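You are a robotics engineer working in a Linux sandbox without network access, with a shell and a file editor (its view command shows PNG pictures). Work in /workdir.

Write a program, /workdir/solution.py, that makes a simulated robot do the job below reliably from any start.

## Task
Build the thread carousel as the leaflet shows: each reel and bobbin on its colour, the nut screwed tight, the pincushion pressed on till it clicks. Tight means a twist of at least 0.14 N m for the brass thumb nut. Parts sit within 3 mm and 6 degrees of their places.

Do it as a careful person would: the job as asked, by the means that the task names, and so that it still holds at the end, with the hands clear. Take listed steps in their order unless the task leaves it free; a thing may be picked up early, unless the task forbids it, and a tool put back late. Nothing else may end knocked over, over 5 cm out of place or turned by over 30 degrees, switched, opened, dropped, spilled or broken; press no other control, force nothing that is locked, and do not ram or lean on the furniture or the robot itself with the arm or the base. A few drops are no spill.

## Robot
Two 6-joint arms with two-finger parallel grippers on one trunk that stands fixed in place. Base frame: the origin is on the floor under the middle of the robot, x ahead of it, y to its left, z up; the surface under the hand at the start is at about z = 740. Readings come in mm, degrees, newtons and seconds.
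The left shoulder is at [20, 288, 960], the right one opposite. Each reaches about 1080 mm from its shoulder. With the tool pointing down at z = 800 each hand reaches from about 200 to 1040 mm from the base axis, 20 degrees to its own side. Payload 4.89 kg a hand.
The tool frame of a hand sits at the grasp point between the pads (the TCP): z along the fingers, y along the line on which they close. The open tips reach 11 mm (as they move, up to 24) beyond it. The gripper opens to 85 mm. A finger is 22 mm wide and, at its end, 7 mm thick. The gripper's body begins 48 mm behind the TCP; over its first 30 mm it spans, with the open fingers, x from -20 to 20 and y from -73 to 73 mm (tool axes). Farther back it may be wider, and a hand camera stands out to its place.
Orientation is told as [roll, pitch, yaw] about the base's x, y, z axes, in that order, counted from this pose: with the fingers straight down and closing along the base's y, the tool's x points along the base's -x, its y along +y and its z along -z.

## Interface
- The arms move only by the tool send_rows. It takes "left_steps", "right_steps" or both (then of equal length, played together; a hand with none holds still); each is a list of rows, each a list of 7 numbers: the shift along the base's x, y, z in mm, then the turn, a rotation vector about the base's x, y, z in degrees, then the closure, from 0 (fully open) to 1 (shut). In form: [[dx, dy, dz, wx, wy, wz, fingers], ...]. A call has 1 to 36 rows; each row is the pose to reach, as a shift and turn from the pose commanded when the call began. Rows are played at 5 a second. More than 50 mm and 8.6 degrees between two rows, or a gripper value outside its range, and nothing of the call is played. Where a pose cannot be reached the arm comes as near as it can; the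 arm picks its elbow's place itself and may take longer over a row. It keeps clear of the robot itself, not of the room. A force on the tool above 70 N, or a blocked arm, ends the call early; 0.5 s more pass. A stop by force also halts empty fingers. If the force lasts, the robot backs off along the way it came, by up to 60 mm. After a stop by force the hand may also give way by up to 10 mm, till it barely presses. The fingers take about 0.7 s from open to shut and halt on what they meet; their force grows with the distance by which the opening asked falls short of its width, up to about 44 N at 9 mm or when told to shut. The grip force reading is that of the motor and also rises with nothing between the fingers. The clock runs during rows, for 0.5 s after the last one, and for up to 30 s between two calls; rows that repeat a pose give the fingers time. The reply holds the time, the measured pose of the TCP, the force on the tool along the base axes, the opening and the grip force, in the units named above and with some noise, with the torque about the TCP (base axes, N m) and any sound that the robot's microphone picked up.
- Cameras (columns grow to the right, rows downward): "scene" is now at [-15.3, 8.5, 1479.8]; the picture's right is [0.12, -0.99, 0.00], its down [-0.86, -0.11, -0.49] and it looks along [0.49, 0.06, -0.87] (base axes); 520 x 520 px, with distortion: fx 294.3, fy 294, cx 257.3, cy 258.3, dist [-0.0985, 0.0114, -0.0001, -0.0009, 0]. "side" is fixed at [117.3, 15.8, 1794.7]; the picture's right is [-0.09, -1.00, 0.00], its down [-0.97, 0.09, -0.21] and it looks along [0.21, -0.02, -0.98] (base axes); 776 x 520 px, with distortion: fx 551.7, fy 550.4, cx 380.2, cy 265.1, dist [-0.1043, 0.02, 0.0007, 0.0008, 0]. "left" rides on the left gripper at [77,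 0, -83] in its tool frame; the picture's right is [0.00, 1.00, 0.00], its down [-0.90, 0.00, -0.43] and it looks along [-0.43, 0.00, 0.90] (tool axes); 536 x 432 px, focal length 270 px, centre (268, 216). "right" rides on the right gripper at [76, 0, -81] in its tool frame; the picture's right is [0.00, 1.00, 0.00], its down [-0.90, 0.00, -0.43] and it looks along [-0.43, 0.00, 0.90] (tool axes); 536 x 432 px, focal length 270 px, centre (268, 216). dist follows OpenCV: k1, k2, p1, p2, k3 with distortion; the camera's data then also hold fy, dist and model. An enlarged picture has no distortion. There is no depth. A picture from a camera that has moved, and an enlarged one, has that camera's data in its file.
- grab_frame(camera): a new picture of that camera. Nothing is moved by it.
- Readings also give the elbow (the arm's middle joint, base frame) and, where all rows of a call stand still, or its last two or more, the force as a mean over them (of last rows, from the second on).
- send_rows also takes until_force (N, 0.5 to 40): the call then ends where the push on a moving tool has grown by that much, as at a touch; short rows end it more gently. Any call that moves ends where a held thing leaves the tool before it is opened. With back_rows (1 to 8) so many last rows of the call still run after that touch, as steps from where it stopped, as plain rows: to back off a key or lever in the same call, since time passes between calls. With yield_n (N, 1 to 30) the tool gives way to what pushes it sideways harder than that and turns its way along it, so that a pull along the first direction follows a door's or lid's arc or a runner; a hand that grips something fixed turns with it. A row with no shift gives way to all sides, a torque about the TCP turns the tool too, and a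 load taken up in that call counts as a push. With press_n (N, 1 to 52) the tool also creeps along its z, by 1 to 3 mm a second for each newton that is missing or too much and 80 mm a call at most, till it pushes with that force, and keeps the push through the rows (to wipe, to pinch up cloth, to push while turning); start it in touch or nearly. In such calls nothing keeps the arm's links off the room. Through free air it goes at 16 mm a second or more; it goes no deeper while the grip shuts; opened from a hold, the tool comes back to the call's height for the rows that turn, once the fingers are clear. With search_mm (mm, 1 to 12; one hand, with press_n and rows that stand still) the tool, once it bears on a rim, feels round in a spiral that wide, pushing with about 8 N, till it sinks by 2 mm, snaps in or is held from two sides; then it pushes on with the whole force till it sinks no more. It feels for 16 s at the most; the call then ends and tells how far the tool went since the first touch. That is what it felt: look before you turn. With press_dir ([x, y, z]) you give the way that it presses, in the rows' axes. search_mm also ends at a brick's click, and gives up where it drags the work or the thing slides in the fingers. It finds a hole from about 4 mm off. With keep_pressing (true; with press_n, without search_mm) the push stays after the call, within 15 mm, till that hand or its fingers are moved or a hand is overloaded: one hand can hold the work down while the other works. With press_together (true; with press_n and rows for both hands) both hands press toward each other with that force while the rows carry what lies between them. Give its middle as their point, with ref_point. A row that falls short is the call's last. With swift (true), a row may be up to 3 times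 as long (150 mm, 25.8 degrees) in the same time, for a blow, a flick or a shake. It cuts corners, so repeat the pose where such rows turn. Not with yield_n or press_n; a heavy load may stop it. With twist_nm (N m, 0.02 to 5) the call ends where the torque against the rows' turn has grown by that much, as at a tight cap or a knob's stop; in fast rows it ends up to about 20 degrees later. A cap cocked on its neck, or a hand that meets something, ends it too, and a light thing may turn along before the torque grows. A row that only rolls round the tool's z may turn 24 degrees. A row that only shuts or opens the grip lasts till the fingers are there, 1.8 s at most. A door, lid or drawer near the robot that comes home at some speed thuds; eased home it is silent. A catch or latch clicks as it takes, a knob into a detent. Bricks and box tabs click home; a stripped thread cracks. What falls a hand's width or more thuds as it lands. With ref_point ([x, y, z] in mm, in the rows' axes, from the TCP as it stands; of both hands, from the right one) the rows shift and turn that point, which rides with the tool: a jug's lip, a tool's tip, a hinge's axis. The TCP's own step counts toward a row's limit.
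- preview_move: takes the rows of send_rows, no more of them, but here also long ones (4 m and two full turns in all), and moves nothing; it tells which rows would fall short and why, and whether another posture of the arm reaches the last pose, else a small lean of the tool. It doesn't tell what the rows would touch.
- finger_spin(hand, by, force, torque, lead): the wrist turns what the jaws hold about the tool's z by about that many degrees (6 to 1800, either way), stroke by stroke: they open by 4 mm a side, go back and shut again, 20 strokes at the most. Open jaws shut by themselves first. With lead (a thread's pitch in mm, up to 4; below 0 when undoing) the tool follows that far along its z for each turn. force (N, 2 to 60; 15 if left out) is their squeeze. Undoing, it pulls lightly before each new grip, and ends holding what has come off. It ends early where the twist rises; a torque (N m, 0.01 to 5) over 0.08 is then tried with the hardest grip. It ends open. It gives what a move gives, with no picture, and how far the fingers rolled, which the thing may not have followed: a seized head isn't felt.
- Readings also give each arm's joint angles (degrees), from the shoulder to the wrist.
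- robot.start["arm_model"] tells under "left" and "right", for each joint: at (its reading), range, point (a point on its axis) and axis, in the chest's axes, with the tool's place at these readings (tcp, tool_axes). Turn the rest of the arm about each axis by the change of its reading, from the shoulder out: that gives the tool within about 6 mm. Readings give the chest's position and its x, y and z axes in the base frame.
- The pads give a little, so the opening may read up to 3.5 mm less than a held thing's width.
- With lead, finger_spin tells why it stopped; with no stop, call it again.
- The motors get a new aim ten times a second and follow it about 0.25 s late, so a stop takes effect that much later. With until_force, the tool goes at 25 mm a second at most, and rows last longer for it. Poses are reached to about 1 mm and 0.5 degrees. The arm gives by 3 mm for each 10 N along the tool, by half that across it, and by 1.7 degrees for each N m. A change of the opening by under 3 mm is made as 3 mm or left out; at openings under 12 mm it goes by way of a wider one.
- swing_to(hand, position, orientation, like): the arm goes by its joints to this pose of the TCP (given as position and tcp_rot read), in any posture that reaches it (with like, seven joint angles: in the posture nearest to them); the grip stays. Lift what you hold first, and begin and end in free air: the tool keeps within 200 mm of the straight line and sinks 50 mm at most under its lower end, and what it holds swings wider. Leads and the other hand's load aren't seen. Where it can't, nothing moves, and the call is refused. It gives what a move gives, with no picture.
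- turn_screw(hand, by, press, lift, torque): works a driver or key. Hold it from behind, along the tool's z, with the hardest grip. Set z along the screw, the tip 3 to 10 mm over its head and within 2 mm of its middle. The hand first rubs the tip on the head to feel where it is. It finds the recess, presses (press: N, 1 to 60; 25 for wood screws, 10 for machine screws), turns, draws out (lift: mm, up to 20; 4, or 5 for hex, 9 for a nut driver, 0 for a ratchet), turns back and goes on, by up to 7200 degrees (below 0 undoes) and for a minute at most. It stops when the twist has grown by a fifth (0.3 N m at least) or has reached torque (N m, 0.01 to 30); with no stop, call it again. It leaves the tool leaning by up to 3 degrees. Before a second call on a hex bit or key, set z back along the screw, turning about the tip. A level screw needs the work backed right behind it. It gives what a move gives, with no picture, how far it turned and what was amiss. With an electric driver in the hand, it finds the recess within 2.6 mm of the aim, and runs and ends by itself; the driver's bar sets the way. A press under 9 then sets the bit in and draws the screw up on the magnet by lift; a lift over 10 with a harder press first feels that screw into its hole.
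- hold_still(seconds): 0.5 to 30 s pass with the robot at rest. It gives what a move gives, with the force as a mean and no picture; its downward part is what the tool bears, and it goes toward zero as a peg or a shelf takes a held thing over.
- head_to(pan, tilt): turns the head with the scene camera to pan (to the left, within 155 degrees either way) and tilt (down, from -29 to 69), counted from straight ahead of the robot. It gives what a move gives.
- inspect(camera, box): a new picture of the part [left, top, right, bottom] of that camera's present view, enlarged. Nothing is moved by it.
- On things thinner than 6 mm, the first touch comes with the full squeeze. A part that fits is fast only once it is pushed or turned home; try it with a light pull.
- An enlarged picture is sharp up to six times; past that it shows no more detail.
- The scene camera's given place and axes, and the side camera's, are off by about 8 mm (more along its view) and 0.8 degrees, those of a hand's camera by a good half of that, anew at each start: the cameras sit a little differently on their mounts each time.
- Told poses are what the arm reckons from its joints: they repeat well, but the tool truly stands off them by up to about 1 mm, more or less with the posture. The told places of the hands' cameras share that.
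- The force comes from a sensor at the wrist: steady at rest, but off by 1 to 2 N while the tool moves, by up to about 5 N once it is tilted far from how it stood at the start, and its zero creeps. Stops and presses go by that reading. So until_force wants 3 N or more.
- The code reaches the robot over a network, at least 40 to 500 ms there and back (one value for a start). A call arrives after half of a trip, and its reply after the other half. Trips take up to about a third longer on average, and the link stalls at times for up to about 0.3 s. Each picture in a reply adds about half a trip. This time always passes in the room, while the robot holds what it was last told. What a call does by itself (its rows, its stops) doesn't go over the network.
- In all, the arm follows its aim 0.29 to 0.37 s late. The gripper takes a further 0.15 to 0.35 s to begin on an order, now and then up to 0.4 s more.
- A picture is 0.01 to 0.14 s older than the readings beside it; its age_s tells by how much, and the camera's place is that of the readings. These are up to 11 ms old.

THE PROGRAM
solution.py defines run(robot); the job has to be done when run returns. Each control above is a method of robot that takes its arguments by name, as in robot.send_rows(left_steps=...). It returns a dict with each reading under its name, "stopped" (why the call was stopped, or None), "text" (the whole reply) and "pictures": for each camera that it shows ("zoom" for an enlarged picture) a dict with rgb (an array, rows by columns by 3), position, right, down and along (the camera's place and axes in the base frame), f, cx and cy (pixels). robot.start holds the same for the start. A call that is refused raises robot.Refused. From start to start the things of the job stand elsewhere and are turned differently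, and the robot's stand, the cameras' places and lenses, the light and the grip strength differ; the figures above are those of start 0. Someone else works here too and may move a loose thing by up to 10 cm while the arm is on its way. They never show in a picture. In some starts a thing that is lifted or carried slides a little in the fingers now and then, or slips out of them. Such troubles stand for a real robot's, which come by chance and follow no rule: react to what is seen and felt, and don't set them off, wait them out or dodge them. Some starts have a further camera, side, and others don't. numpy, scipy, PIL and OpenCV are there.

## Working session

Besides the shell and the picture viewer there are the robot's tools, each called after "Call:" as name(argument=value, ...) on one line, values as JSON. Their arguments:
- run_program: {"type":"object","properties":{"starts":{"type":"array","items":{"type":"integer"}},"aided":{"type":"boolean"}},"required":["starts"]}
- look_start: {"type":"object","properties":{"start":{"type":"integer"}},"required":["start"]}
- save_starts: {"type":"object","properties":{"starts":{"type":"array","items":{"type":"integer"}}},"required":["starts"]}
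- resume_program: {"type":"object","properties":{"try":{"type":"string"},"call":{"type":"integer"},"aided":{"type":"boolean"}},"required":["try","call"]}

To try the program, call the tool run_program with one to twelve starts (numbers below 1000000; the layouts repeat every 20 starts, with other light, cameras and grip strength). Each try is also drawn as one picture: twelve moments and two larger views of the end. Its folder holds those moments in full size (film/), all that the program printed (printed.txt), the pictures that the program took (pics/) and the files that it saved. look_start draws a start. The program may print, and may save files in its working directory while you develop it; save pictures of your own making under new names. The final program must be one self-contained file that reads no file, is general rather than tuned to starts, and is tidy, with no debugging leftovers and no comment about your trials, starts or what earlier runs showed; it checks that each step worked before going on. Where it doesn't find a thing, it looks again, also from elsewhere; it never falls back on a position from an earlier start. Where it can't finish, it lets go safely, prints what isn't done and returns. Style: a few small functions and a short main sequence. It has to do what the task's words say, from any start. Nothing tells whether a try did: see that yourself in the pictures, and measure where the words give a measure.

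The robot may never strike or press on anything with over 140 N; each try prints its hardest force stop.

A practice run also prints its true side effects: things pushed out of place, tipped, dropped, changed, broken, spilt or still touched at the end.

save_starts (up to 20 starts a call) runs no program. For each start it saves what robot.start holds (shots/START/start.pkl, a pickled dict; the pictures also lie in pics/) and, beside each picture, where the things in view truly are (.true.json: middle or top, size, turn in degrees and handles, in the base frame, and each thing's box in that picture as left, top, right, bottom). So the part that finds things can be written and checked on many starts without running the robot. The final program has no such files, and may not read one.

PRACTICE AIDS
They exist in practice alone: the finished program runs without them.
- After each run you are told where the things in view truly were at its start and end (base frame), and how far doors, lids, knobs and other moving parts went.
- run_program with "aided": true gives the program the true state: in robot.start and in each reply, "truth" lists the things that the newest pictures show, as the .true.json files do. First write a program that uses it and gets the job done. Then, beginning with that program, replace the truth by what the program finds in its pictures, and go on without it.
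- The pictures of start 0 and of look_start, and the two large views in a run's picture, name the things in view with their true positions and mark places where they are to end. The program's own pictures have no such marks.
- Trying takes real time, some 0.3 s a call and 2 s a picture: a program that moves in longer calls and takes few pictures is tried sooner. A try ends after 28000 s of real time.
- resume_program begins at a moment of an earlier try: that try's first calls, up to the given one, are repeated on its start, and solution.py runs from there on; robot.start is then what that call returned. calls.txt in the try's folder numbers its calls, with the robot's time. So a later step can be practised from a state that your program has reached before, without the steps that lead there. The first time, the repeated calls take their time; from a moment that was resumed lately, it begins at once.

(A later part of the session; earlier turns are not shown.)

Call:
run_program(starts=[0], aided=true)

```text
start 0: the program crashed; ended at 419 s after 248 calls; force stops 0; side effects: carousel spacer is still touched; picture: runs/009_start0/film.png
truly, at the start (base frame, mm): carousel foot middle [396.0, 100.0, 826.0], turned -10.0 degrees; white bearing ring middle [264.0, 225.0, 750.0], turned 79.0 degrees; large turntable middle [451.0, 377.0, 763.0], turned -90.0 degrees; long brown spacer middle [432.0, 215.0, 765.0], turned 116.0 degrees; white bearing ring middle [384.0, 232.0, 750.0], turned -40.0 degrees; small turntable middle [295.0, 377.0, 758.0], turned -90.0 degrees; black collar middle [573.0, 280.0, 746.0], turned -118.0 degrees; red cotton reel middle [570.0, -150.0, 759.0], turned 39.0 degrees; red plastic bobbin middle [312.0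, -165.0, 751.0], turned -10.0 degrees; orange cotton reel middle [409.0, -99.0, 764.0], turned -2.0 degrees; orange plastic bobbin middle [306.0, -345.0, 746.0], turned 6.0 degrees; yellow cotton reel middle [486.0, -219.0, 764.0], turned -90.0 degrees; yellow plastic bobbin middle [256.0, -80.0, 751.0], turned -11.0 degrees; green cotton reel middle [422.0, -153.0, 764.0], turned -90.0 degrees; green plastic bobbin middle [249.0, -257.0, 751.0], turned 56.0 degrees; blue cotton reel middle [486.0, -153.0, 764.0], turned -90.0 degrees
truly, at the end (base frame, mm): carousel foot middle [396.0, 100.0, 826.0], turned -10.0 degrees; white bearing ring middle [264.0, 225.0, 750.0], turned 79.0 degrees; large turntable middle [396.0, 100.0, 786.0], turned -90.0 degrees; long brown spacer middle [395.0, 100.0, 932.0], turned 116.0 degrees; white bearing ring middle [396.0, 101.0, 763.0], turned -39.0 degrees; small turntable middle [295.0, 377.0, 758.0], turned -90.0 degrees; black collar middle [573.0, 280.0, 746.0], turned -118.0 degrees; red cotton reel middle [344.0, 100.0, 795.0], turned 79.0 degrees; red plastic bobbin middle [312.0, -165.0, 751.0], turned -10.0 degrees; orange cotton reel middle [370.0, 56.0, 795.0], turned -22.0 degrees; orange plastic bobbin middle [306.0, -345.0, 746.0], turned 6.0 degrees; yellow cotton reel middle [421.0, 55.0, 795.0], turned -49.0 degrees; yellow plastic bobbin middle [256.0, -80.0, 751.0], turned -11.0 degrees; green cotton reel middle [448.0, 101.0, 795.0], turned -30.0 degrees; green plastic bobbin middle [249.0, -257.0, 751.0], turned 56.0 degrees; blue cotton reel middle [422.0, 145.0, 795.0], turned -30.0 degrees
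Traceback (most recent call last):
  File "solution.py", line 1045, in run
    add(bench, kind, colour)
    ~~~^^^^^^^^^^^^^^^^^^^^^
  File "solution.py", line 1034, in add
    bench.built.append((peg if colour else stack)(bench, hand))
                       ~~~~~~~~~~~~~~~~~~~~~~~~~~^^^^^^^^^^^^^
  File "solution.py", line 981, in stack
    thread(hand, tip, yaw)
    ~~~~~~^^^^^^^^^^^^^^^^
  File "solution.py", line 951, in thread
    raise Trouble('its hole does not go over the tip')
<run_path>.Trouble: its hole does not go over the tip
```

```bash
cd /workdir; grep -E "STEP|SAVE|calib|hold|seated|short|MISSED|tip fit|TEXT|STOP" runs/009_start0/log.txt | cut -c1-200; tail -32 runs/009_start0/log.txt | cut -c1-180
```

```text
  22.1 calib [ -0.25   1.97 -12.37  -0.03  -0.57  -0.3 ] 23 0.17 [-0.03  0.03  0.06 -0.02]
  42.4 calib [-2.25 -1.13 -4.    0.71 -0.1  -0.29] 22 0.13 [-0.03  0.04 -0.03  0.05]
  51.0 SAVE 23
  51.0 STEP ring None
  68.8    hold ring 0.63 [-5.43  0.03 18.27] moved [-0.57  0.21  0.57] [-0.28  0.23 -0.36] [-0.51 -0.41] 0.79
  73.7    tip fit [396.11  99.81 912.3 ] [-2.64  0.05 -0.7 ] 0.9
  77.0    hold ring 0.61 [-5.38  0.   18.17] moved [ 0.05 -0.03 -0.1 ] [-0.03 -0.28 -0.03] [-0.07  0.08] 0.75
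  81.5    short 0
  91.5   move left [387.78  92.88 780.54] -140.0 51.4 err [ 0.12 -0.08  1.56] [-0.1 -0.  -0.1] F [ 0.7 -1.8  0.1] w 29.9 STOP
  91.5    seated -1.44
  96.7 SAVE 49
  96.7 STEP large turntable None
 115.0    hold large turntable 0.58 [ 2.02  0.06 11.91] moved [ 0.11  0.28 -0.41] [-0.02 -0.05 -0.03] [-0.01 -0.04] 0.78
 121.4    tip fit [396.02  99.85 912.03] [-0.1   0.03 -0.97] 0.91
 124.9    hold large turntable 0.57 [ 1.95  0.04 12.  ] moved [-0.07 -0.02  0.08] [ 0.07 -0.01  0.1 ] [0.09 0.4 ] 0.78
 129.5    short 0
 139.0   move left [390.58  90.65 798.8 ] -120.0 52.29 err [0.22 0.35 2.1 ] [0.5  0.01 0.4 ] F [ 0.7 -1.1 -0.1] w 25.7 STOP
 139.0    seated -0.9
 144.0 SAVE 75
 144.0 STEP reel red
 166.7    hold reel 0.57 [-0.08 -0.03  7.38] moved [-0.12  0.21  0.54] [ 0.41 -0.1   0.  ] [-0.1   0.41] 0.74
 173.9    hold reel 0.62 [-0.13 -0.04  7.42] moved [-0.04 -0.01  0.04] [-0.02 -0.02 -0.  ] [-0.08  0.06] 0.72
 182.7   move right [344.21 100.33 819.19] -50.0 0.3 err [0.39 0.37 2.11] [-0.1 -0.1 -0.2] F [ 0.5 -0.6  0.4] w 29.6 STOP
 182.7    seated -0.89
 187.6 SAVE 100
 187.6 STEP reel orange
 204.4    hold reel 0.55 [ 0.06 -0.11  7.84] moved [-0.15  0.53  0.76] [ 0.5  -0.54  0.01] [-0.66  0.09] 0.71
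 210.5    hold reel 0.61 [ 0.01 -0.09  7.88] moved [-0.05  0.02  0.04] [ 0.01  0.19 -0.  ] [-0.4  -0.25] 0.72
 219.2    seated -2.25
 224.2 SAVE 124
 224.2 STEP reel yellow
 241.4    hold reel 0.52 [-0.16 -0.1   7.74] moved [-0.28  0.13  1.06] [ 0.69 -0.37  0.01] [-0.58  0.52] 0.73
 248.2    hold reel 0.61 [-0.29 -0.1   7.9 ] moved [-0.13  0.    0.16] [0.08 0.1  0.  ] [-0.59 -0.09] 0.72
 256.9    seated -2.14
 261.9 SAVE 148
 261.9 STEP reel green
 278.2    hold reel 0.56 [0.09 0.   6.85] moved [-0.19  0.1   0.78] [0.34 0.11 0.  ] [-0.19  0.35] 0.73
 285.4    hold reel 0.63 [ 0.11 -0.02  6.86] moved [ 0.02 -0.02  0.01] [-0.04  0.08 -0.  ] [-0.13  0.03] 0.71
 293.9   move right [448.43 100.11 818.84] 30.0 0.3 err [-0.03  0.29  2.06] [ 0.1 -0.1  0. ] F [-0.7  0.   1.2] w 29.2 STOP
 293.9    seated -0.94
 299.0 SAVE 172
 299.0 STEP reel blue
 314.9    hold reel 0.61 [ 0.33 -0.04  7.58] moved [-0.3   0.12  0.56] [0.2  0.08 0.  ] [-0.21 -0.03] 0.72
 322.0    hold reel 0.63 [ 0.31 -0.03  7.63] moved [-0.03  0.01  0.04] [0.05 0.08 0.  ] [-0.05  0.05] 0.74
 330.5   move right [421.92 145.81 819.69] 90.0 0.25 err [ 0.18 -0.21  2.11] [0.   0.05 0.  ] F [0.5 0.2 0.7] w 29.2 STOP
 330.5    seated -0.89
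 335.5 SAVE 196
 335.5 STEP reel purple
 352.4    hold reel 0.58 [-0.18 -0.02  7.74] moved [-0.25 -0.24  0.45] [ 0.48 -0.18  0.  ] [-0.02 -0.48] 0.72
 360.0    hold reel 0.63 [-0.22 -0.04  7.8 ] moved [-0.04 -0.02  0.06] [-0.08 -0.01 -0.  ] [-0.21  0.1 ] 0.72
 368.7   move right [369.81 144.71 819.86] 90.0 0.3 err [ 0.19 -0.11  2.14] [0.2 0.2 0. ] F [ 0.9 -0.2  0.9] w 29.2 STOP
 368.7    seated -0.86
 373.7 SAVE 220
 373.7 STEP spacer None
 394.9    hold spacer 0.41 [ 0.7   0.04 10.09] moved [ 0.73 -0.32 -1.82] [ 0.91 -0.04  0.01] [-0.74 -0.31] 0.59
 399.6    tip fit [396.79  99.76 912.38] [ 0.77 -0.09 -0.62] 0.8
 402.9    hold spacer 0.47 [ 0.65  0.02 10.15] moved [-0.05 -0.01  0.06] [-0.02 -0.01 -0.  ] [0.06 0.18] 0.57
 407.4   move left [397.59  99.99 957.52] 20.0 0.98 err [0.61 0.51 1.38] [-0.2   0.02 -0.1 ] F [0.4 0.5 0.4] w 21.9 STOP
 407.4 MISSED
 408.7    hold spacer 0.48 [ 0.62  0.04 10.21] moved [-0.04  0.01  0.06] [0.   0.01 0.  ] [0.05 0.19] 0.56
 413.2   move left [397.55  99.97 957.58] 20.0 0.99 err [ 0.35 -0.07  2.02] [-0.2   0.01 -0.1 ] F [0.7 0.8 0.4] w 21.9 STOP
 413.2 MISSED
 414.5    hold spacer 0.48 [ 0.61  0.05 10.22] moved [-0.01  0.02  0.01] [-0.02  0.06 -0.  ] [0.05 0.25] 0.55
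 419.1   move left [397.54  99.99 957.59] 20.0 0.97 err [ 0.36 -0.39  1.81] [ 0.3  -0.07 -0.1 ] F [-0.2  0.5  0.8] w 21.9 STOP
 419.1 MISSED
 389.8   move left [434.79 215.73 792.55] 20.0 0 err [ 0.01 -0.33 -0.25] [ 0.   0.2 -0.1] F [0.  0.5 0.8] w 28.7 
 392.9   move left [434.81 215.61 804.48] 19.96 0.05 err [-0.01  0.09 -0.28] [ 0.    0.05 -0.06] F [-0.3  0.6 -0.9] w 21.9 
 394.9   move left [434.81 215.63 980.05] 19.95 0.06 err [-0.71  0.07 -0.35] [ 0.    0.14 -0.05] F [-0.4  0.1 -0.4] w 21.9 
 394.9    pic 231
 394.9    hold spacer 0.41 [ 0.7   0.04 10.09] moved [ 0.73 -0.32 -1.82] [ 0.91 -0.04  0.01] [-0.74 -0.31] 0.59
 394.9    choose 30 0.0 46.46 99.0 Pose(at=array([396.86, 100.09, 983.07]), yaw=np.float64(20.0), tilt=np.float64(1.005622014693211))
 397.5   move left [432.88  57.86 983.07] 20.0 1.01 err [-0.38 -0.16 -0.47] [ 0.1  -0.31 -0.1 ] F [-0.3  0.8  0.1] w 21.9 
 397.5    pic 233
 397.5    tip [(0.59, array([ 0.45, -0.55,  0.  ])), (0.28, array([-3.45, -6.96,  0.  ]))]
 399.6   move left [397.31 155.59 983.07] 20.0 1.01 err [ 0.39  0.31 -0.17] [ 0.2  -0.01 -0.1 ] F [-0.5  0.3  0. ] w 21.9 
 399.6    pic 235
 399.6    tip [(0.72, array([0.52, 0.01, 0.  ])), (0.47, array([-0.34,  0.33,  0.  ]))]
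 399.6    tip fit [396.79  99.76 912.38] [ 0.77 -0.09 -0.62] 0.8
 401.6   move left [397.64 100.   982.45] 20.0 1.01 err [-0.14  0.4   0.15] [-0.1   0.09 -0.1 ] F [-0.2  0.8 -0.6] w 21.9 
 402.9   move left [397.64 100.   974.45] 20.0 1.01 err [-0.14  0.4   0.25] [-0.2   0.09 -0.1 ] F [0.  0.9 0.4] w 21.9 
 402.9    pic 238
 402.9    hold spacer 0.47 [ 0.65  0.02 10.15] moved [-0.05 -0.01  0.06] [-0.02 -0.01 -0.  ] [0.06 0.18] 0.57
 404.8   move left [397.59  99.99 966.52] 20.0 0.98 err [-0.09  0.21  0.08] [-0.2   0.12 -0.1 ] F [-0.4  0.6  0.2] w 21.9 
 407.4   move left [397.59  99.99 957.52] 20.0 0.98 err [0.61 0.51 1.38] [-0.2   0.02 -0.1 ] F [0.4 0.5 0.4] w 21.9 STOP
 407.4 MISSED
 408.7   move left [397.59  99.99 974.52] 20.0 0.98 err [-0.49  0.31  0.38] [-0.2   0.12 -0.1 ] F [-0.3  0.7 -0.6] w 21.9 
 408.7    pic 242
 408.7    hold spacer 0.48 [ 0.62  0.04 10.21] moved [-0.04  0.01  0.06] [0.   0.01 0.  ] [0.05 0.19] 0.56
 410.6   move left [397.55  99.97 966.58] 20.0 0.99 err [-0.45  0.43  0.12] [-0.2   0.11 -0.1 ] F [-0.2  0.6  0.3] w 21.9 
 413.2   move left [397.55  99.97 957.58] 20.0 0.99 err [ 0.35 -0.07  2.02] [-0.2   0.01 -0.1 ] F [0.7 0.8 0.4] w 21.9 STOP
 413.2 MISSED
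 414.5   move left [397.55  99.97 974.58] 20.0 0.99 err [-0.45 -0.07  0.22] [-0.2   0.11 -0.1 ] F [-0.3  0.2 -0.5] w 21.9 
 414.5    pic 246
 414.5    hold spacer 0.48 [ 0.61  0.05 10.22] moved [-0.01  0.02  0.01] [-0.02  0.06 -0.  ] [0.05 0.25] 0.55
 416.5   move left [397.54  99.99 966.59] 20.0 0.97 err [-0.34 -0.09 -0.19] [-0.2   0.13 -0.1 ] F [-0.1  0.3  0.1] w 21.9 
 419.1   move left [397.54  99.99 957.59] 20.0 0.97 err [ 0.36 -0.39  1.81] [ 0.3  -0.07 -0.1 ] F [-0.2  0.5  0.8] w 21.9 STOP
 419.1 MISSED
```

```bash
cd /workdir && ls . dev runs && wc -l dev/*.py && cat dev/p1_vision.py
```

```text
.:
dev
pics
runs
shots
solution.py
start0

dev:
build.py
data.py
dbg.py
e1.py
e2.py
e3.py
e4.py
lib0.py
mont.py
p1_vision.py
p2_fit.py
p3_hand.py
p4_bench.py
p5_steps.py
t1.py
t2.py
t3.py
t4.py
t5.py
t6.py
t7.py
t8.py
t9.py
vis.py
vm.py

runs:
002_start0
003_start0
004_start0
004_start10
004_start17
004_start5
005_start0
006_start0
006_start5
007_start0
008_start0
008_start5
009_start0
   16 dev/build.py
   11 dev/data.py
   40 dev/dbg.py
   20 dev/e1.py
   24 dev/e2.py
   39 dev/e3.py
   20 dev/e4.py
   30 dev/lib0.py
   19 dev/mont.py
  379 dev/p1_vision.py
   83 dev/p2_fit.py
  174 dev/p3_hand.py
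  191 dev/p4_bench.py
  225 dev/p5_steps.py
   18 dev/t1.py
   22 dev/t2.py
   21 dev/t3.py
   34 dev/t4.py
   26 dev/t5.py
   19 dev/t6.py
   15 dev/t7.py
   23 dev/t8.py
   26 dev/t9.py
  123 dev/vis.py
    7 dev/vm.py
 1605 total
"""Builds the thread carousel in the leaflet's order, guided by the hand cameras and the wrist force.

Lengths are in mm, angles in degrees. A pose is (TCP position, yaw, tilt); a positive tilt raises
the camera's side of the hand. A part's place is the middle of its top face.
"""
from collections import namedtuple
from dataclasses import dataclass

import cv2
import numpy as np
from scipy.ndimage import gaussian_filter1d, maximum_filter
from scipy.optimize import least_squares, linear_sum_assignment
from scipy.spatial.transform import Rotation
import pickle, time  # dbg
np.set_printoptions(precision=2, suppress=True, linewidth=200)  # dbg
LOG = [None, 0.]  # dbg
def log(*a):  # dbg
    LOG[0] = LOG[0] or open('log.txt', 'w')  # dbg
    print(f'{LOG[1]:6.1f}', *[round(float(x), 2) if isinstance(x, (float, np.floating)) else x for x in a], file=LOG[0], flush=True)  # dbg

UP = np.array([0., 0., 1.])
TABLE = 740.        # height of the mat
TRAY_FLOOR = 5.     # height of a tray's floor over the mat
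TIP = TABLE + 173   # height of the spindle's tip
TRAVEL = TIP + 67   # TCP height at which anything held clears the spindle

# depth: how far the fingertips go below the top face; circles: radii of the edges on that face;
# arcs: (radius, depth) of edges lower down. A turntable is known and held by its hub.
Shape = namedtuple('Shape', 'radius height depth circles arcs', defaults=[()])
KINDS = {
    'ring': Shape(15, 10, 8, (15, 4.45), [(15, 10)]),
    'spacer': Shape(11, 40, 12, (11, 4.45), [(11, 40)]),
    'collar': Shape(12, 12, 9.5, (12, 4.45), [(12, 12)]),
    'nut': Shape(15, 14, 10, (14.7, 4.1), [(14.7, 14)]),
    'reel': Shape(14.7, 38, 17, (14.7, 10.8, 3.2), [(14.7, 38)]),
    'bobbin': Shape(10.2, 12, 9.6, (10.2, 2.92), [(10.2, 12)]),
    'pincushion': Shape(22.3, 30, 18, (22.3,), [(20, 30)]),
    'large turntable': Shape(12, 28, 17.5, (12, 4.3), [(71.5, 20)]),
    'small turntable': Shape(10.3, 26, 14, (10.3, 4.3), [(54, 20)]),
    'large patch': Shape(17.3, 8, 0, (17.3,)),
    'small patch': Shape(13, 6, 0, (13,)),
}
SPINDLE = Shape(4, 14, 0, (3.06,))
FOOT = Shape(71.5, 18, 0, (71.5,))
Disc = namedtuple('Disc', 'radius patch pitch peg')     # pitch: radius of the pegs' circle
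DISCS = {'large turntable': Disc(71.5, KINDS['large patch'], 52, 28),
         'small turntable': Disc(54, KINDS['small patch'], 39.3, 11)}
HUES = {'red': 356, 'orange': 26, 'yellow': 52, 'green': 126, 'blue': 218, 'purple': 282}
COLOURS = list(HUES)    # as they follow each other on a turntable, anticlockwise


class Trouble(Exception):
    """A step didn't work out and is worth another try."""


@dataclass(eq=False)
class Part:
    kind: str
    top: np.ndarray
    tint: complex = 0
    colour: str = None
    yaw: float = 0.     # a turntable's: the direction of its red peg

    @property
    def shape(self):
        return KINDS[self.kind]

    @property
    def spread(self):
        return DISCS[self.kind].radius if self.kind in DISCS else self.shape.radius

    def patch(self, colour):
        """The middle of a turntable's patch of that colour."""
        disc = DISCS[self.kind]
        return (self.top - (self.shape.height - disc.patch.height) * UP
                + disc.pitch * heading(self.yaw + 60 * COLOURS.index(colour)))


# ---------------------------------------------------------------- geometry

def spin(vector):
    return Rotation.from_rotvec(vector, degrees=True).as_matrix()


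def turn_between(old, new):
    return Rotation.from_matrix(new @ old.T).as_rotvec(degrees=True)


def axes(yaw, tilt=0., roll=0.):
    """The tool's axes as columns."""
    return Rotation.from_euler('xyz', [roll, tilt, yaw], degrees=True).as_matrix() * [-1, 1, -1]


def heading(angle):
    a = np.radians(angle)
    return np.stack([np.cos(a), np.sin(a), 0 * a], -1)


def bearing(vector):
    return np.degrees(np.arctan2(vector[1], vector[0]))


def wrap(angle):
    return (angle + 180) % 360 - 180


def apart(a, b):
    return np.linalg.norm((a - b)[..., :2], axis=-1)


def at_height(point, z):
    return np.array([point[0], point[1], z], float)


def grid(centre, half, res):
    t = np.arange(-round(half / res), round(half / res) + 1) * res
    x, y = np.meshgrid(t, t, indexing='ij')
    return np.stack([x, y, 0 * x], -1) + centre


def vertex(a, b, c):
    """Offset of the peak of a parabola through three samples."""
    return np.clip((a - c) / (2 * (a + c - 2 * b) - 1e-9), -1, 1)


# ---------------------------------------------------------------- pictures

class View:
    """A picture and its camera; fix is the camera's offset (shift, turn) from its told pose."""

    def __init__(self, picture, fix=np.zeros(6), told=None):
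        self.rgb = np.asarray(picture['rgb'], np.float32)
        self.f = picture['f']
        self.centre = np.array([picture['cx'], picture['cy']]) - .5
        self.dist = picture.get('dist', (0, 0))
        self.told = told or (np.array(picture['position']),
                             np.array([picture[k] for k in ('right', 'down', 'along')]).T)
        self.mend(fix)

    def mend(self, fix):
        self.eye = self.told[0] + self.told[1] @ fix[:3]
        self.axes = self.told[1] @ spin(fix[3:])

    def project(self, points):
        q = (points - self.eye) @ self.axes
        q = q[..., :2] / np.maximum(q[..., 2:], 1e-3)
        r2 = np.minimum((q * q).sum(-1, keepdims=True), 2)
        return q * (1 + r2 * (self.dist[0] + r2 * self.dist[1])) * self.f + self.centre

    def read(self, pixels, image=None):
        return cv2.remap(self.rgb if image is None else image, pixels.astype(np.float32), None,
                         cv2.INTER_LINEAR, borderMode=cv2.BORDER_REPLICATE)

    def sample(self, points, image=None):
        return self.read(self.project(points), image)

    def ray(self, pixel):
        d = self.axes @ np.append((pixel - self.centre) / self.f, 1)
        return d / np.linalg.norm(d)

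    def point(self, pixel, z):
        d = self.ray(pixel)
        return self.eye + d * (z - self.eye[2]) / d[2]

    def grain(self, point):
        """The size of a pixel at a point."""
        return np.linalg.norm(point - self.eye) / self.f

    def plan(self, centre, half, res):
        """The picture redrawn on the level plane through centre, and that plane's points."""
        points = grid(centre, half, res)
        blur = .4 * res / self.grain(centre)
        return self.sample(points, cv2.GaussianBlur(self.rgb, (0, 0), blur)), points


def edge_field(image, floor=2.):
    """Edge directions as doubled angles (cos, sin), of length 1 on the crest of a clear edge."""
    image = cv2.GaussianBlur(16 * np.sqrt(image + 8), (0, 0), .6)
    gx, gy = cv2.Sobel(image, -1, 0, 1) / 8, cv2.Sobel(image, -1, 1, 0) / 8
    norm = cv2.dilate((gx * gx + gy * gy).sum(-1), np.ones((3, 3))) + floor ** 2
    return (gx * gx - gy * gy).sum(-1) / norm, (2 * gx * gy).sum(-1) / norm


def match(field, points, normals):
    """How well an outline (points in pixels, with normals) fits an edge field at each place."""
    n = int(np.abs(points).max()) + 3
    cell, angle = np.floor(points + n).astype(int), 2 * np.arctan2(normals[:, 1], normals[:, 0])
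    score = 0
    for layer, wave in zip(field, (np.cos(angle), np.sin(angle))):
        kernel = np.zeros((2 * n + 1, 2 * n + 1), np.float32)
        for corner in ((0, 0), (0, 1), (1, 0), (1, 1)):
            share = np.prod(1 - np.abs(points + n - cell - corner), 1)
            np.add.at(kernel, tuple((cell + corner).T), share * wave / len(points))
        score = score + cv2.filter2D(layer, -1, kernel, borderType=cv2.BORDER_CONSTANT)
    return score


def match_circles(field, radii):
    normals = heading(np.arange(0, 360, 3.))[:, :2]
    return match(field, np.vstack([r * normals for r in radii]), np.vstack([normals] * len(radii)))


def peaks(score, points, least, spacing):
    """The local maxima of a score map as (score, point), the best first."""
    res = points[1, 0, 0] - points[0, 0, 0]
    best = (score == maximum_filter(score, int(spacing / res))) & (score > least)
    found = [(score[i, j], points[i, j] + res * np.array(
        [vertex(*score[i - 1:i + 2, j]), vertex(*score[i, j - 1:j + 2]), 0]))
        for i, j in np.argwhere(best[1:-1, 1:-1]) + 1]
    return sorted(found, key=lambda peak: -peak[0])


def tint(rgb):
    """Colours as complex numbers: the angle is the hue, the length the saturation."""
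    r, g, b = np.moveaxis(rgb, -1, 0)
    return (r - (g + b) / 2 + .866j * (g - b)) / (rgb.max(-1) + 8)


def hue_gap(shade, hue):
    return abs(wrap(np.angle(shade, deg=True) - hue))


def triangulate(sights):
    """The point nearest to the rays of (view, pixel) pairs."""
    across = [np.eye(3) - np.outer(ray, ray) for ray in (view.ray(pixel) for view, pixel in sights)]
    return np.linalg.solve(sum(across), sum(a @ view.eye for a, (view, _) in zip(across, sights)))


# ---------------------------------------------------------------- finding things

def find_foot(view):
    """The middle of the foot in a picture of the whole table: a brown disc ringed by green mat."""
    image, points = view.plan(np.array([600, 0, TABLE + 16]), 520, 4)
    brown = np.clip((image[..., 0] - image[..., 1]) / (image[..., :2].sum(-1) + 8), -.08, .08) / .08
    r = np.linalg.norm(grid(0, 92, 4), axis=-1)
    inside, around = (r < 66) / (r < 66).sum(), (abs(r - 86) < 6) / (abs(r - 86) < 6).sum()
    found = peaks(cv2.filter2D(brown, -1, inside - around), points, 1.2, 80)
    return found[0][1] if found else None


def sightings(view, centre):
    """Everything round in a picture that may be a part's top: (kind, score, pixel)."""
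    image, points = view.plan(at_height(centre, TABLE + 15), 290, 1)
    field, found = edge_field(image), []
    for kind, size in KINDS.items():
        scale = (view.eye[2] - TABLE - 15) / (view.eye[2] - TABLE - 3 - size.height)
        score = match_circles(field, scale * np.array(size.circles))
        found += [(kind, s, view.project(p)) for s, p in peaks(score, points, .36, 14)]
    return found


def tracks(views, seen, tolerance, least):
    """Groups the sightings of one thing in several views: (kind, summed score, sights)."""
    found = []
    for kind, size in KINDS.items():
        rest = sorted(((score, view, pixel, view.point(pixel, TABLE + 3 + size.height))
                       for view, sights in zip(views, seen) for k, score, pixel in sights
                       if k == kind and score > least), key=lambda s: -s[0])
        while rest:
            near = apart(np.array([s[3] for s in rest]), rest[0][3]) < tolerance
            best = {s[1]: s for s, close in zip(rest[::-1], near[::-1]) if close}.values()
            found.append((kind, sum(s[0] for s in best), [s[1:3] for s in best]))
            rest = [s for s, close in zip(rest, near) if not close]
    return found


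def pad_edges(views, tcp, tool):
    """Where the far edge and the tip of each open pad show: (pixel, point, normal) in tool axes."""
    grey = np.mean([np.sqrt(view.rgb.mean(-1) + 8) for view in views], 0) ** 2
    t, found = np.arange(-8, 8.1, .2), []
    for y in (-42.6, 42.6):
        for mid, out, along in np.array([[[-11, y, -7], [-1, 0, 0], [0, 0, 11]],
                                         [[0, y, 11], [0, 0, 1], [4, 0, 0]]]):
            strip = mid + t[:, None, None] * out + np.linspace(-1, 1, 21)[:, None] * along
            rise = gaussian_filter1d(views[0].sample(strip @ tool.T + tcp, grey).mean(1), 2, order=1)
            i = np.argmax(rise[1:-1]) + 1
            edge = mid + (t[i] + .2 * vertex(*rise[i - 1:i + 2])) * out
            found.append((views[0].project(tool @ edge + tcp), mid, out))
    return found


def calibrate(views, seen, tcp, tool):
    """The camera's offset that makes the views agree with each other and with the open fingers."""
    things = [sights for _, _, sights in tracks(views, seen, 18, .52) if len(sights) > 2]
    if len(things) < 4:
        raise Trouble('too few parts in view to check the camera by')

    def misfit(fix, pads):
        for view in views:
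            view.mend(fix)
        errors = [fix / [5, 5, 5, .5, .5, .5]]
        for sights in things:
            point = triangulate(sights)
            errors += [np.arcsinh(2 * (view.project(point) - pixel)) / 1.5 for view, pixel in sights]
        for pixel, mid, out in pads:
            eye, ray = tool.T @ (views[0].eye - tcp), tool.T @ views[0].ray(pixel)
            errors.append([(eye + ray * (mid[1] - eye[1]) / ray[1] - mid) @ out / .25])
        return np.concatenate(errors)

    fix, pads = np.zeros(6), []
    for _ in range(3):
        fix = least_squares(misfit, fix, loss='soft_l1', args=(pads,)).x
        e = misfit(fix, pads)  # dbg
        pads = pad_edges(views, tcp, tool)
    log('calib', fix, len(things), np.median(abs(e)), e[-4:] * .25)  # dbg
    return fix


def wheel(views, kind, top):
    """The direction of a turntable's red patch, and how well its six colours show there."""
    disc, yaws = DISCS[kind], np.arange(0, 360, .5)
    patch = disc.patch
    middles = (top - (KINDS[kind].height - patch.height) * UP
               + disc.pitch * heading(yaws[:, None] + 60 * np.arange(6)))
    hues = np.exp(-1j * np.radians(list(HUES.values())))[:, None]
    score = 0
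    for view in views:
        for share, weight in ((.55, .5), (.88, .5), (1.12, -1)):
            points = middles[:, :, None] + share * patch.radius * heading(np.arange(0, 360, 15.))
            shade = tint(view.sample(points.reshape(len(yaws), -1, 3))).reshape(len(yaws), 6, -1)
            score = score + weight * (shade * hues).real.mean((1, 2)) / len(views)
    return yaws[np.argmax(score)], score.max()


def top_colour(views, kind, top):
    """The tint and the brightness of a part, taken where the light doesn't wash it out."""
    size, pixels = KINDS[kind], []
    for view in views:
        side = heading(bearing(view.eye - top) + np.linspace(-40, 40, 12))
        pixels.append(view.sample(top + np.array([.62 * size.radius * heading(np.arange(0, 360, 30.)),
                                                  size.radius * side - .3 * size.height * UP])))
    pixels = np.reshape(pixels, (-1, 3))
    shades = tint(pixels)
    weights = (abs(shades) ** 2 + 1e-3) * np.where(pixels.max(1) > 250, .2, 1)
    return np.average(shades, weights=weights), np.median(pixels.max(1))


def looks_like(kind, shade, light):
    if kind == 'ring':
        return abs(shade) < .35 and light > 100
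    if kind == 'collar':
        return abs(shade) < .35 and light < 135
    hue, spread, least = {'spacer': (20, 25, .15), 'nut': (45, 17, .35),
                          'pincushion': (356, 20, .25)}.get(kind, (0, 180, .17))
    return abs(shade) > least and hue_gap(shade, hue) <= spread


def find_parts(views, seen):
    """The upright parts that several views agree on, the surest first."""
    candidates = []
    for kind, score, sights in tracks(views, seen, 7, 0):
        if len(sights) < 2 or 'patch' in kind:
            continue
        part, showing = Part(kind, triangulate(sights)), [view for view, _ in sights]
        if abs(part.top[2] - KINDS[kind].height - TABLE - TRAY_FLOOR / 2) > 6.5:
            continue
        if kind in DISCS:
            part.yaw, fit = wheel(showing, kind, part.top)
            part.note = (score, fit)  # dbg
            if fit > .12:
                candidates.append((10 + fit, part))
        else:
            part.tint, light = top_colour(showing, kind, part.top)
            part.note = (score, len(sights), light)  # dbg
            if looks_like(kind, part.tint, light) and score / len(sights) > .46:
                candidates.append((score, part))
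    parts = []
    for _, part in sorted(candidates, key=lambda c: -c[0]):
        if all(apart(part.top, other.top) > part.spread + other.spread - 4 for other in parts):
            parts.append(part)
    return parts


def name_colours(parts, colours):
    """Deals the colours out to the parts, each at most once."""
    gaps = np.array([[hue_gap(part.tint, HUES[c]) for c in colours] for part in parts])
    for i, j in zip(*linear_sum_assignment(np.minimum(gaps, 40).reshape(len(parts), len(colours)) ** 2)):
        parts[i].colour = colours[j] if gaps[i, j] < (16 if HUES[colours[j]] < 40 else 32) else None
```

```bash
cd /workdir && cat dev/p2_fit.py dev/p3_hand.py
```

```text
from p1_vision import *  # dbg


# ---------------------------------------------------------------- measuring closely

Fit = namedtuple('Fit', 'top axis support')     # support: the share of the outline that shows


def outline(shape, top, axis, eye):
    """Points on the edges of a thing that show from eye, and the edges' directions there."""
    across = np.cross(axis, eye - top + 1e-3)
    gap, angles = np.linalg.norm(across), np.radians(np.arange(0, 360, 5))[:, None]
    across /= gap
    out = np.cos(angles) * np.cross(across, axis) + np.sin(angles) * across
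    edges = [(top + radius * out, np.cross(axis, out)) for radius in shape.circles]
    for radius, depth in shape.arcs:
        shown = out[(gap * np.cos(angles[:, 0]) > radius + 8) | (radius > 2 * shape.radius)]
        edges.append((top - depth * axis + radius * shown, np.cross(axis, shown)))
    if shape is SPINDLE:
        down = np.linspace(2, shape.height, 30)[:, None] * axis
        edges += [(top + side * shape.radius * across - down, down) for side in (-1, 1)]
    return [np.vstack(column) for column in zip(*edges)]


def spot(view, shape, top, reach, axis=UP):
    """The places within reach of top, on its level, where a thing's outline fits: (score, top)."""
    res = max(shape.radius / 36, view.grain(top))
    edge, along = outline(shape, top, axis, view.eye)
    flat, ahead = ((view.eye - top + (p - view.eye) * (top - view.eye)[2] / (p - view.eye)[:, 2:])[:, :2]
                   for p in (edge, edge + .01 * along))
    image, points = view.plan(top, reach + np.abs(flat).max() + 3 * res, res)
    score = match(edge_field(image), flat / res, (ahead - flat)[:, ::-1] * [1, -1])
    return peaks(score * (apart(points, top) < reach), points, .1, 8 * res)


def nearest_edges(view, points, along, band):
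    """The clearest edge within band of each point: (pixels, normals, weights)."""
    pixels = view.project(points)
    along = view.project(points + .01 * along) - pixels
    along /= np.linalg.norm(along, axis=1, keepdims=True)
    normals, t = along[:, ::-1] * [1, -1], np.arange(-round(band) - 3, round(band) + 3.1, .5)
    strips = np.mean([view.read((pixels + k * along)[:, None] + t[:, None] * normals[:, None])
                      for k in (-2, -1, 0, 1, 2)], 0)
    rise = np.linalg.norm(gaussian_filter1d(strips, 2, axis=1, order=1), axis=-1)
    rise /= np.sqrt(strips.mean((1, 2)) + 30)[:, None]
    best = np.argmax((rise * (1 - .5 * (t / t[-1]) ** 2))[:, 4:-4], 1) + 4
    around = [rise[np.arange(len(best)), best + k] for k in (-1, 0, 1)]
    offsets = t[best] + .5 * vertex(*around)
    inside = ((pixels > 3) & (pixels < np.array(view.rgb.shape[1::-1]) - 4)).all(1)
    return pixels + offsets[:, None] * normals, normals, inside * around[1] ** 2 / (around[1] ** 2 + .01)


def refine(views, shape, top, axis=UP, lean=.01, rise=3.):
    """Fits a thing's outline to the edges; lean and rise tell how unsure its tilt and height are."""
    start, x = top, np.zeros(5)
    for band in (2, 1, .5, .5):
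        turn, edges = spin([*x[3:], 0]), []
        for view in views:
            unit = max(.12, shape.radius / 120, .6 * view.grain(top)) / view.grain(top)
            points, along = outline(shape, start + x[:3], turn @ axis, view.eye)
            edges.append((view, unit, (points - start - x[:3]) @ turn,
                          *nearest_edges(view, points, along, 3 * band * unit)))

        def misses(x):
            return np.concatenate([((view.project(start + x[:3] + body @ spin([*x[3:], 0]).T) - pixels)
                                    * normals).sum(1) / unit for view, unit, body, pixels, normals, _ in edges])

        weights = np.concatenate([edge[-1] for edge in edges])
        x = least_squares(lambda x: np.append(.3 * weights * np.arcsinh(2 * misses(x) / band) * band,
                                              x[2:] / [rise, lean, lean] / 2),
                          x, loss='cauchy', f_scale=.3 * band + .3).x
    return Fit(start + x[:3], spin([*x[3:], 0]) @ axis, np.mean(weights * (abs(misses(x)) < 1.5)))


def locate(view, shape, top, reach, least=.38, rise=3.):
    """The top of an upright thing that should stand near top, or None."""
    found = spot(view, shape, top, reach)
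    log('   spot', shape.radius, [(round(float(s), 2), p - top) for s, p in found[:2]])  # dbg
    if not found or found[0][0] < least:
        return None
    fit = refine([view], shape, found[0][1], rise=rise)
    log('   fit', fit.top, fit.top - top, fit.support)  # dbg
    return fit.top
from p2_fit import *  # dbg


# ---------------------------------------------------------------- the hands

Pose = namedtuple('Pose', 'at yaw tilt')


def shifted(pose, shift):
    return pose._replace(at=pose.at + shift)


def aloft(pose):
    """The pose raised, if need be, to where the hand can go anywhere."""
    return shifted(pose, max(0, TRAVEL + .8 * abs(pose.tilt) - pose.at[2]) * UP)


def fingertips(width):
    """How far the fingertips stand out beyond the TCP at an opening."""
    return np.sqrt(57.15 ** 2 - (width / 2 - 5.8) ** 2) - 32.85


class Hand:
    """An arm with its gripper and camera, and the part that it holds."""

    def __init__(self, robot, side):
        self.robot, self.side, self.sign = robot, side, 1 if side == 'left' else -1
        self.reading, self.width = robot.start, 85.2
        self.aim = self.tcp, self.tool      # the pose commanded
        self.fix, self.checked = np.zeros(6), False
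        self.part = self.hold = None        # the held part, and its Fit in the tool's axes
        view = View(robot.start['pictures'][side])
        self.mount = self.tool.T @ (view.eye - self.tcp), self.tool.T @ view.axes
        self.f, self.size = view.f, np.array(view.rgb.shape[1::-1])

    def read(self, name):
        return np.array(self.reading[f'{self.side}_{name}'], float)

    @property
    def tcp(self):
        return self.read('position')

    @property
    def tool(self):
        return axes(*self.read('tcp_rot')[::-1])

    @property
    def pose(self):
        angles = Rotation.from_matrix(self.aim[1] * [-1, 1, -1]).as_euler('xyz', degrees=True)
        return Pose(self.aim[0], angles[2], angles[1])

    @property
    def lens(self):
        return self.mount[0] + self.mount[1] @ self.fix[:3]

    def posture(self, pose):
        """The arm's heading and the distance from its shoulder to its wrist at a pose."""
        along = axes(pose.yaw, pose.tilt)[:, 2]
        wrist = pose.at - 242 * along - [60, 420 * self.sign, 960]
        turn = bearing(wrist) + self.sign * np.degrees(np.arcsin(134 / max(apart(wrist, 0), 134)))
        link = np.array([-along[2], along @ heading(turn)])
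        return turn, np.linalg.norm([wrist @ heading(turn), wrist[2]] - 100 * link / np.linalg.norm(link))

    def unwound(self, pose):
        """A pose's yaw as the wrist gets there."""
        turn = self.posture(pose)[0]
        return turn + wrap(pose.yaw - turn)

    def reaches(self, pose):
        return all(140 < stretch < 800 and abs(wrap(pose.yaw - turn)) < 155
                   for turn, stretch in map(self.posture, (pose, aloft(pose))))

    def call(self, control, **arguments):
        """Runs one of the robot's controls; tells whether it ran to its end. The measured pose
        scatters about the commanded one, so it is only trusted fully where the two have parted."""
        self.reading = getattr(self.robot, control)(**arguments)
        (at, tool), stopped = self.aim, self.reading['stopped']
        slip, turn = self.tcp - at, turn_between(tool, self.tool)
        share = 1 if stopped or max(np.linalg.norm(slip), np.linalg.norm(turn)) > 1.8 else .2
        self.aim = at + share * slip, spin(share * turn) @ tool
        return not stopped

    def send(self, way, **options):
        """Plays a list of (TCP position, tool axes); tells whether nothing stopped it."""
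        for i in range(0, len(way), 21):
            rows = [[*(at - self.aim[0]), *turn_between(self.aim[1], tool), 1 - self.width / 85.2]
                    for at, tool in way[i:i + 21]]
            self.aim = way[i:i + 21][-1]
            if not self.call('send_rows', **{self.side + '_steps': np.array(rows).tolist()}, **options):
                return False
        return True

    def move(self, *poses, step=42, **options):
        """Goes straight from pose to pose; tells whether nothing stopped it."""
        way, last = [], self.pose
        for pose in poses:
            a, b = (np.array([*p.at, self.unwound(p), p.tilt]) for p in (last, pose))
            count = max(np.linalg.norm((b - a)[:3]) / step, np.linalg.norm((b - a)[3:]) / 7.5)
            if count > .02:
                states = [*np.linspace(a, b, int(count) + 2)[1:], b]
                way += [(state[:3], axes(*state[3:])) for state in states]
            last = pose
        if not way: return True  # dbg
        ok = self.send(way, **options)  # dbg
        log('  move', self.side, poses[-1].at, poses[-1].yaw, poses[-1].tilt, 'err', self.tcp - poses[-1].at, wrap(self.read('tcp_rot') - [0, poses[-1].tilt, poses[-1].yaw]), 'F', self.read('contact_force'), 'w', float(self.read('grip_width')), '' if ok else 'STOP')  # dbg
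        return ok  # dbg
        return self.send(way, **options)

    def go(self, *poses):
        """Moves through free air."""
        if not self.move(*poses) or np.linalg.norm(self.tcp - poses[-1].at) > 8:
            raise Trouble(f'the {self.side} hand was held up')

    def travel(self, pose):
        self.go(aloft(self.pose), aloft(pose), pose)

    def feel(self, pose, step=1.5, force=3.5):
        """Goes gently towards a pose; tells whether it got there untouched."""
        return self.move(pose, step=step, until_force=force)

    def grip(self, width):
        self.width = width
        self.send([self.aim])

    def park(self):
        self.move(aloft(self.pose), Pose(np.array([430, 540 * self.sign, 1060.]), 0, 0))

    def view(self, point=None, half=None):
        """A picture; given a point, an enlarged one that shows half around it."""
        if point is None:
            picture = self.robot.grab_frame(camera=self.side)['pictures'][self.side]
        else:
            x, y, z = (self.tool.T @ (point - self.tcp) - self.lens) @ self.mount[1]
            extent = self.size / 2 * np.clip(2 * half * self.f / z / self.size[1], 1 / 6, 1)
            middle = np.clip(self.size / 2 + np.array([x, y]) * self.f / z, extent, self.size - extent)
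            box = np.concatenate([middle - extent, middle + extent]).round().tolist()
            picture = self.robot.inspect(camera=self.side, box=box)['pictures']['zoom']
        keep(self, picture, (self.tcp + self.tool @ self.mount[0], self.tool @ self.mount[1]))  # dbg
        return View(picture, self.fix, (self.tcp + self.tool @ self.mount[0], self.tool @ self.mount[1]))

    def watching(self, point, yaw, tilt=0., distance=None):
        """The pose with the camera straight over a point, or aimed at it from a distance."""
        tool = axes(yaw, tilt)
        if distance:
            return Pose(point - tool @ (self.lens + distance * self.mount[1][:, 2]), yaw, tilt)
        return aloft(Pose(at_height(point - tool @ self.lens, 0), yaw, tilt))

    def placing(self, bottom, yaw):
        """The pose at which the held part stands upright with its lower face's middle at bottom."""
        top, axis, _ = self.hold
        tilt = np.degrees(np.arctan2(axis[0], -axis[2]))
        return Pose(bottom - axes(yaw, tilt) @ (top - self.part.shape.height * axis), yaw, tilt)

    def holding(self):
        return self.part and abs(self.read('grip_width') - 2 * self.part.shape.radius + 1) < 4

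    def check_hold(self):
        """Measures how the part sits between the fingers, where it may have slid."""
        if not self.holding():
            raise Trouble(f'the {self.part.kind} is not between the fingers')
        shape, tool = self.part.shape, self.tool
        top, axis = self.tcp + tool @ self.hold.top, tool @ self.hold.axis
        view = self.view(top - axis * shape.height / 3, self.part.spread + 14)
        for rises, leans in (([0], [0]), (range(-12, 13, 3), range(-30, 31, 6))):
            guesses = [(score, place, leaning) for rise in rises
                       for leaning in (spin(lean * tool[:, 1]) @ axis for lean in leans)
                       for score, place in spot(view, shape, top + rise * UP, 16, leaning)[:1]]
            score, place, leaning = max(guesses, key=lambda guess: guess[0], default=(0, top, axis))
            fit = refine([view], shape, place, leaning, lean=6)
            log('   hold', self.part.kind, score, tool.T @ (fit.top - self.tcp), 'moved', tool.T @ (fit.top - top), np.degrees(tool.T @ (fit.axis - axis)), np.degrees(fit.axis[:2]), fit.support)  # dbg
            if score > .33 and fit.support > .45:
                self.hold = Fit(tool.T @ (fit.top - self.tcp), tool.T @ fit.axis, fit.support)
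                return
        raise Trouble(f'the {self.part.kind} sits askew between the fingers')
```

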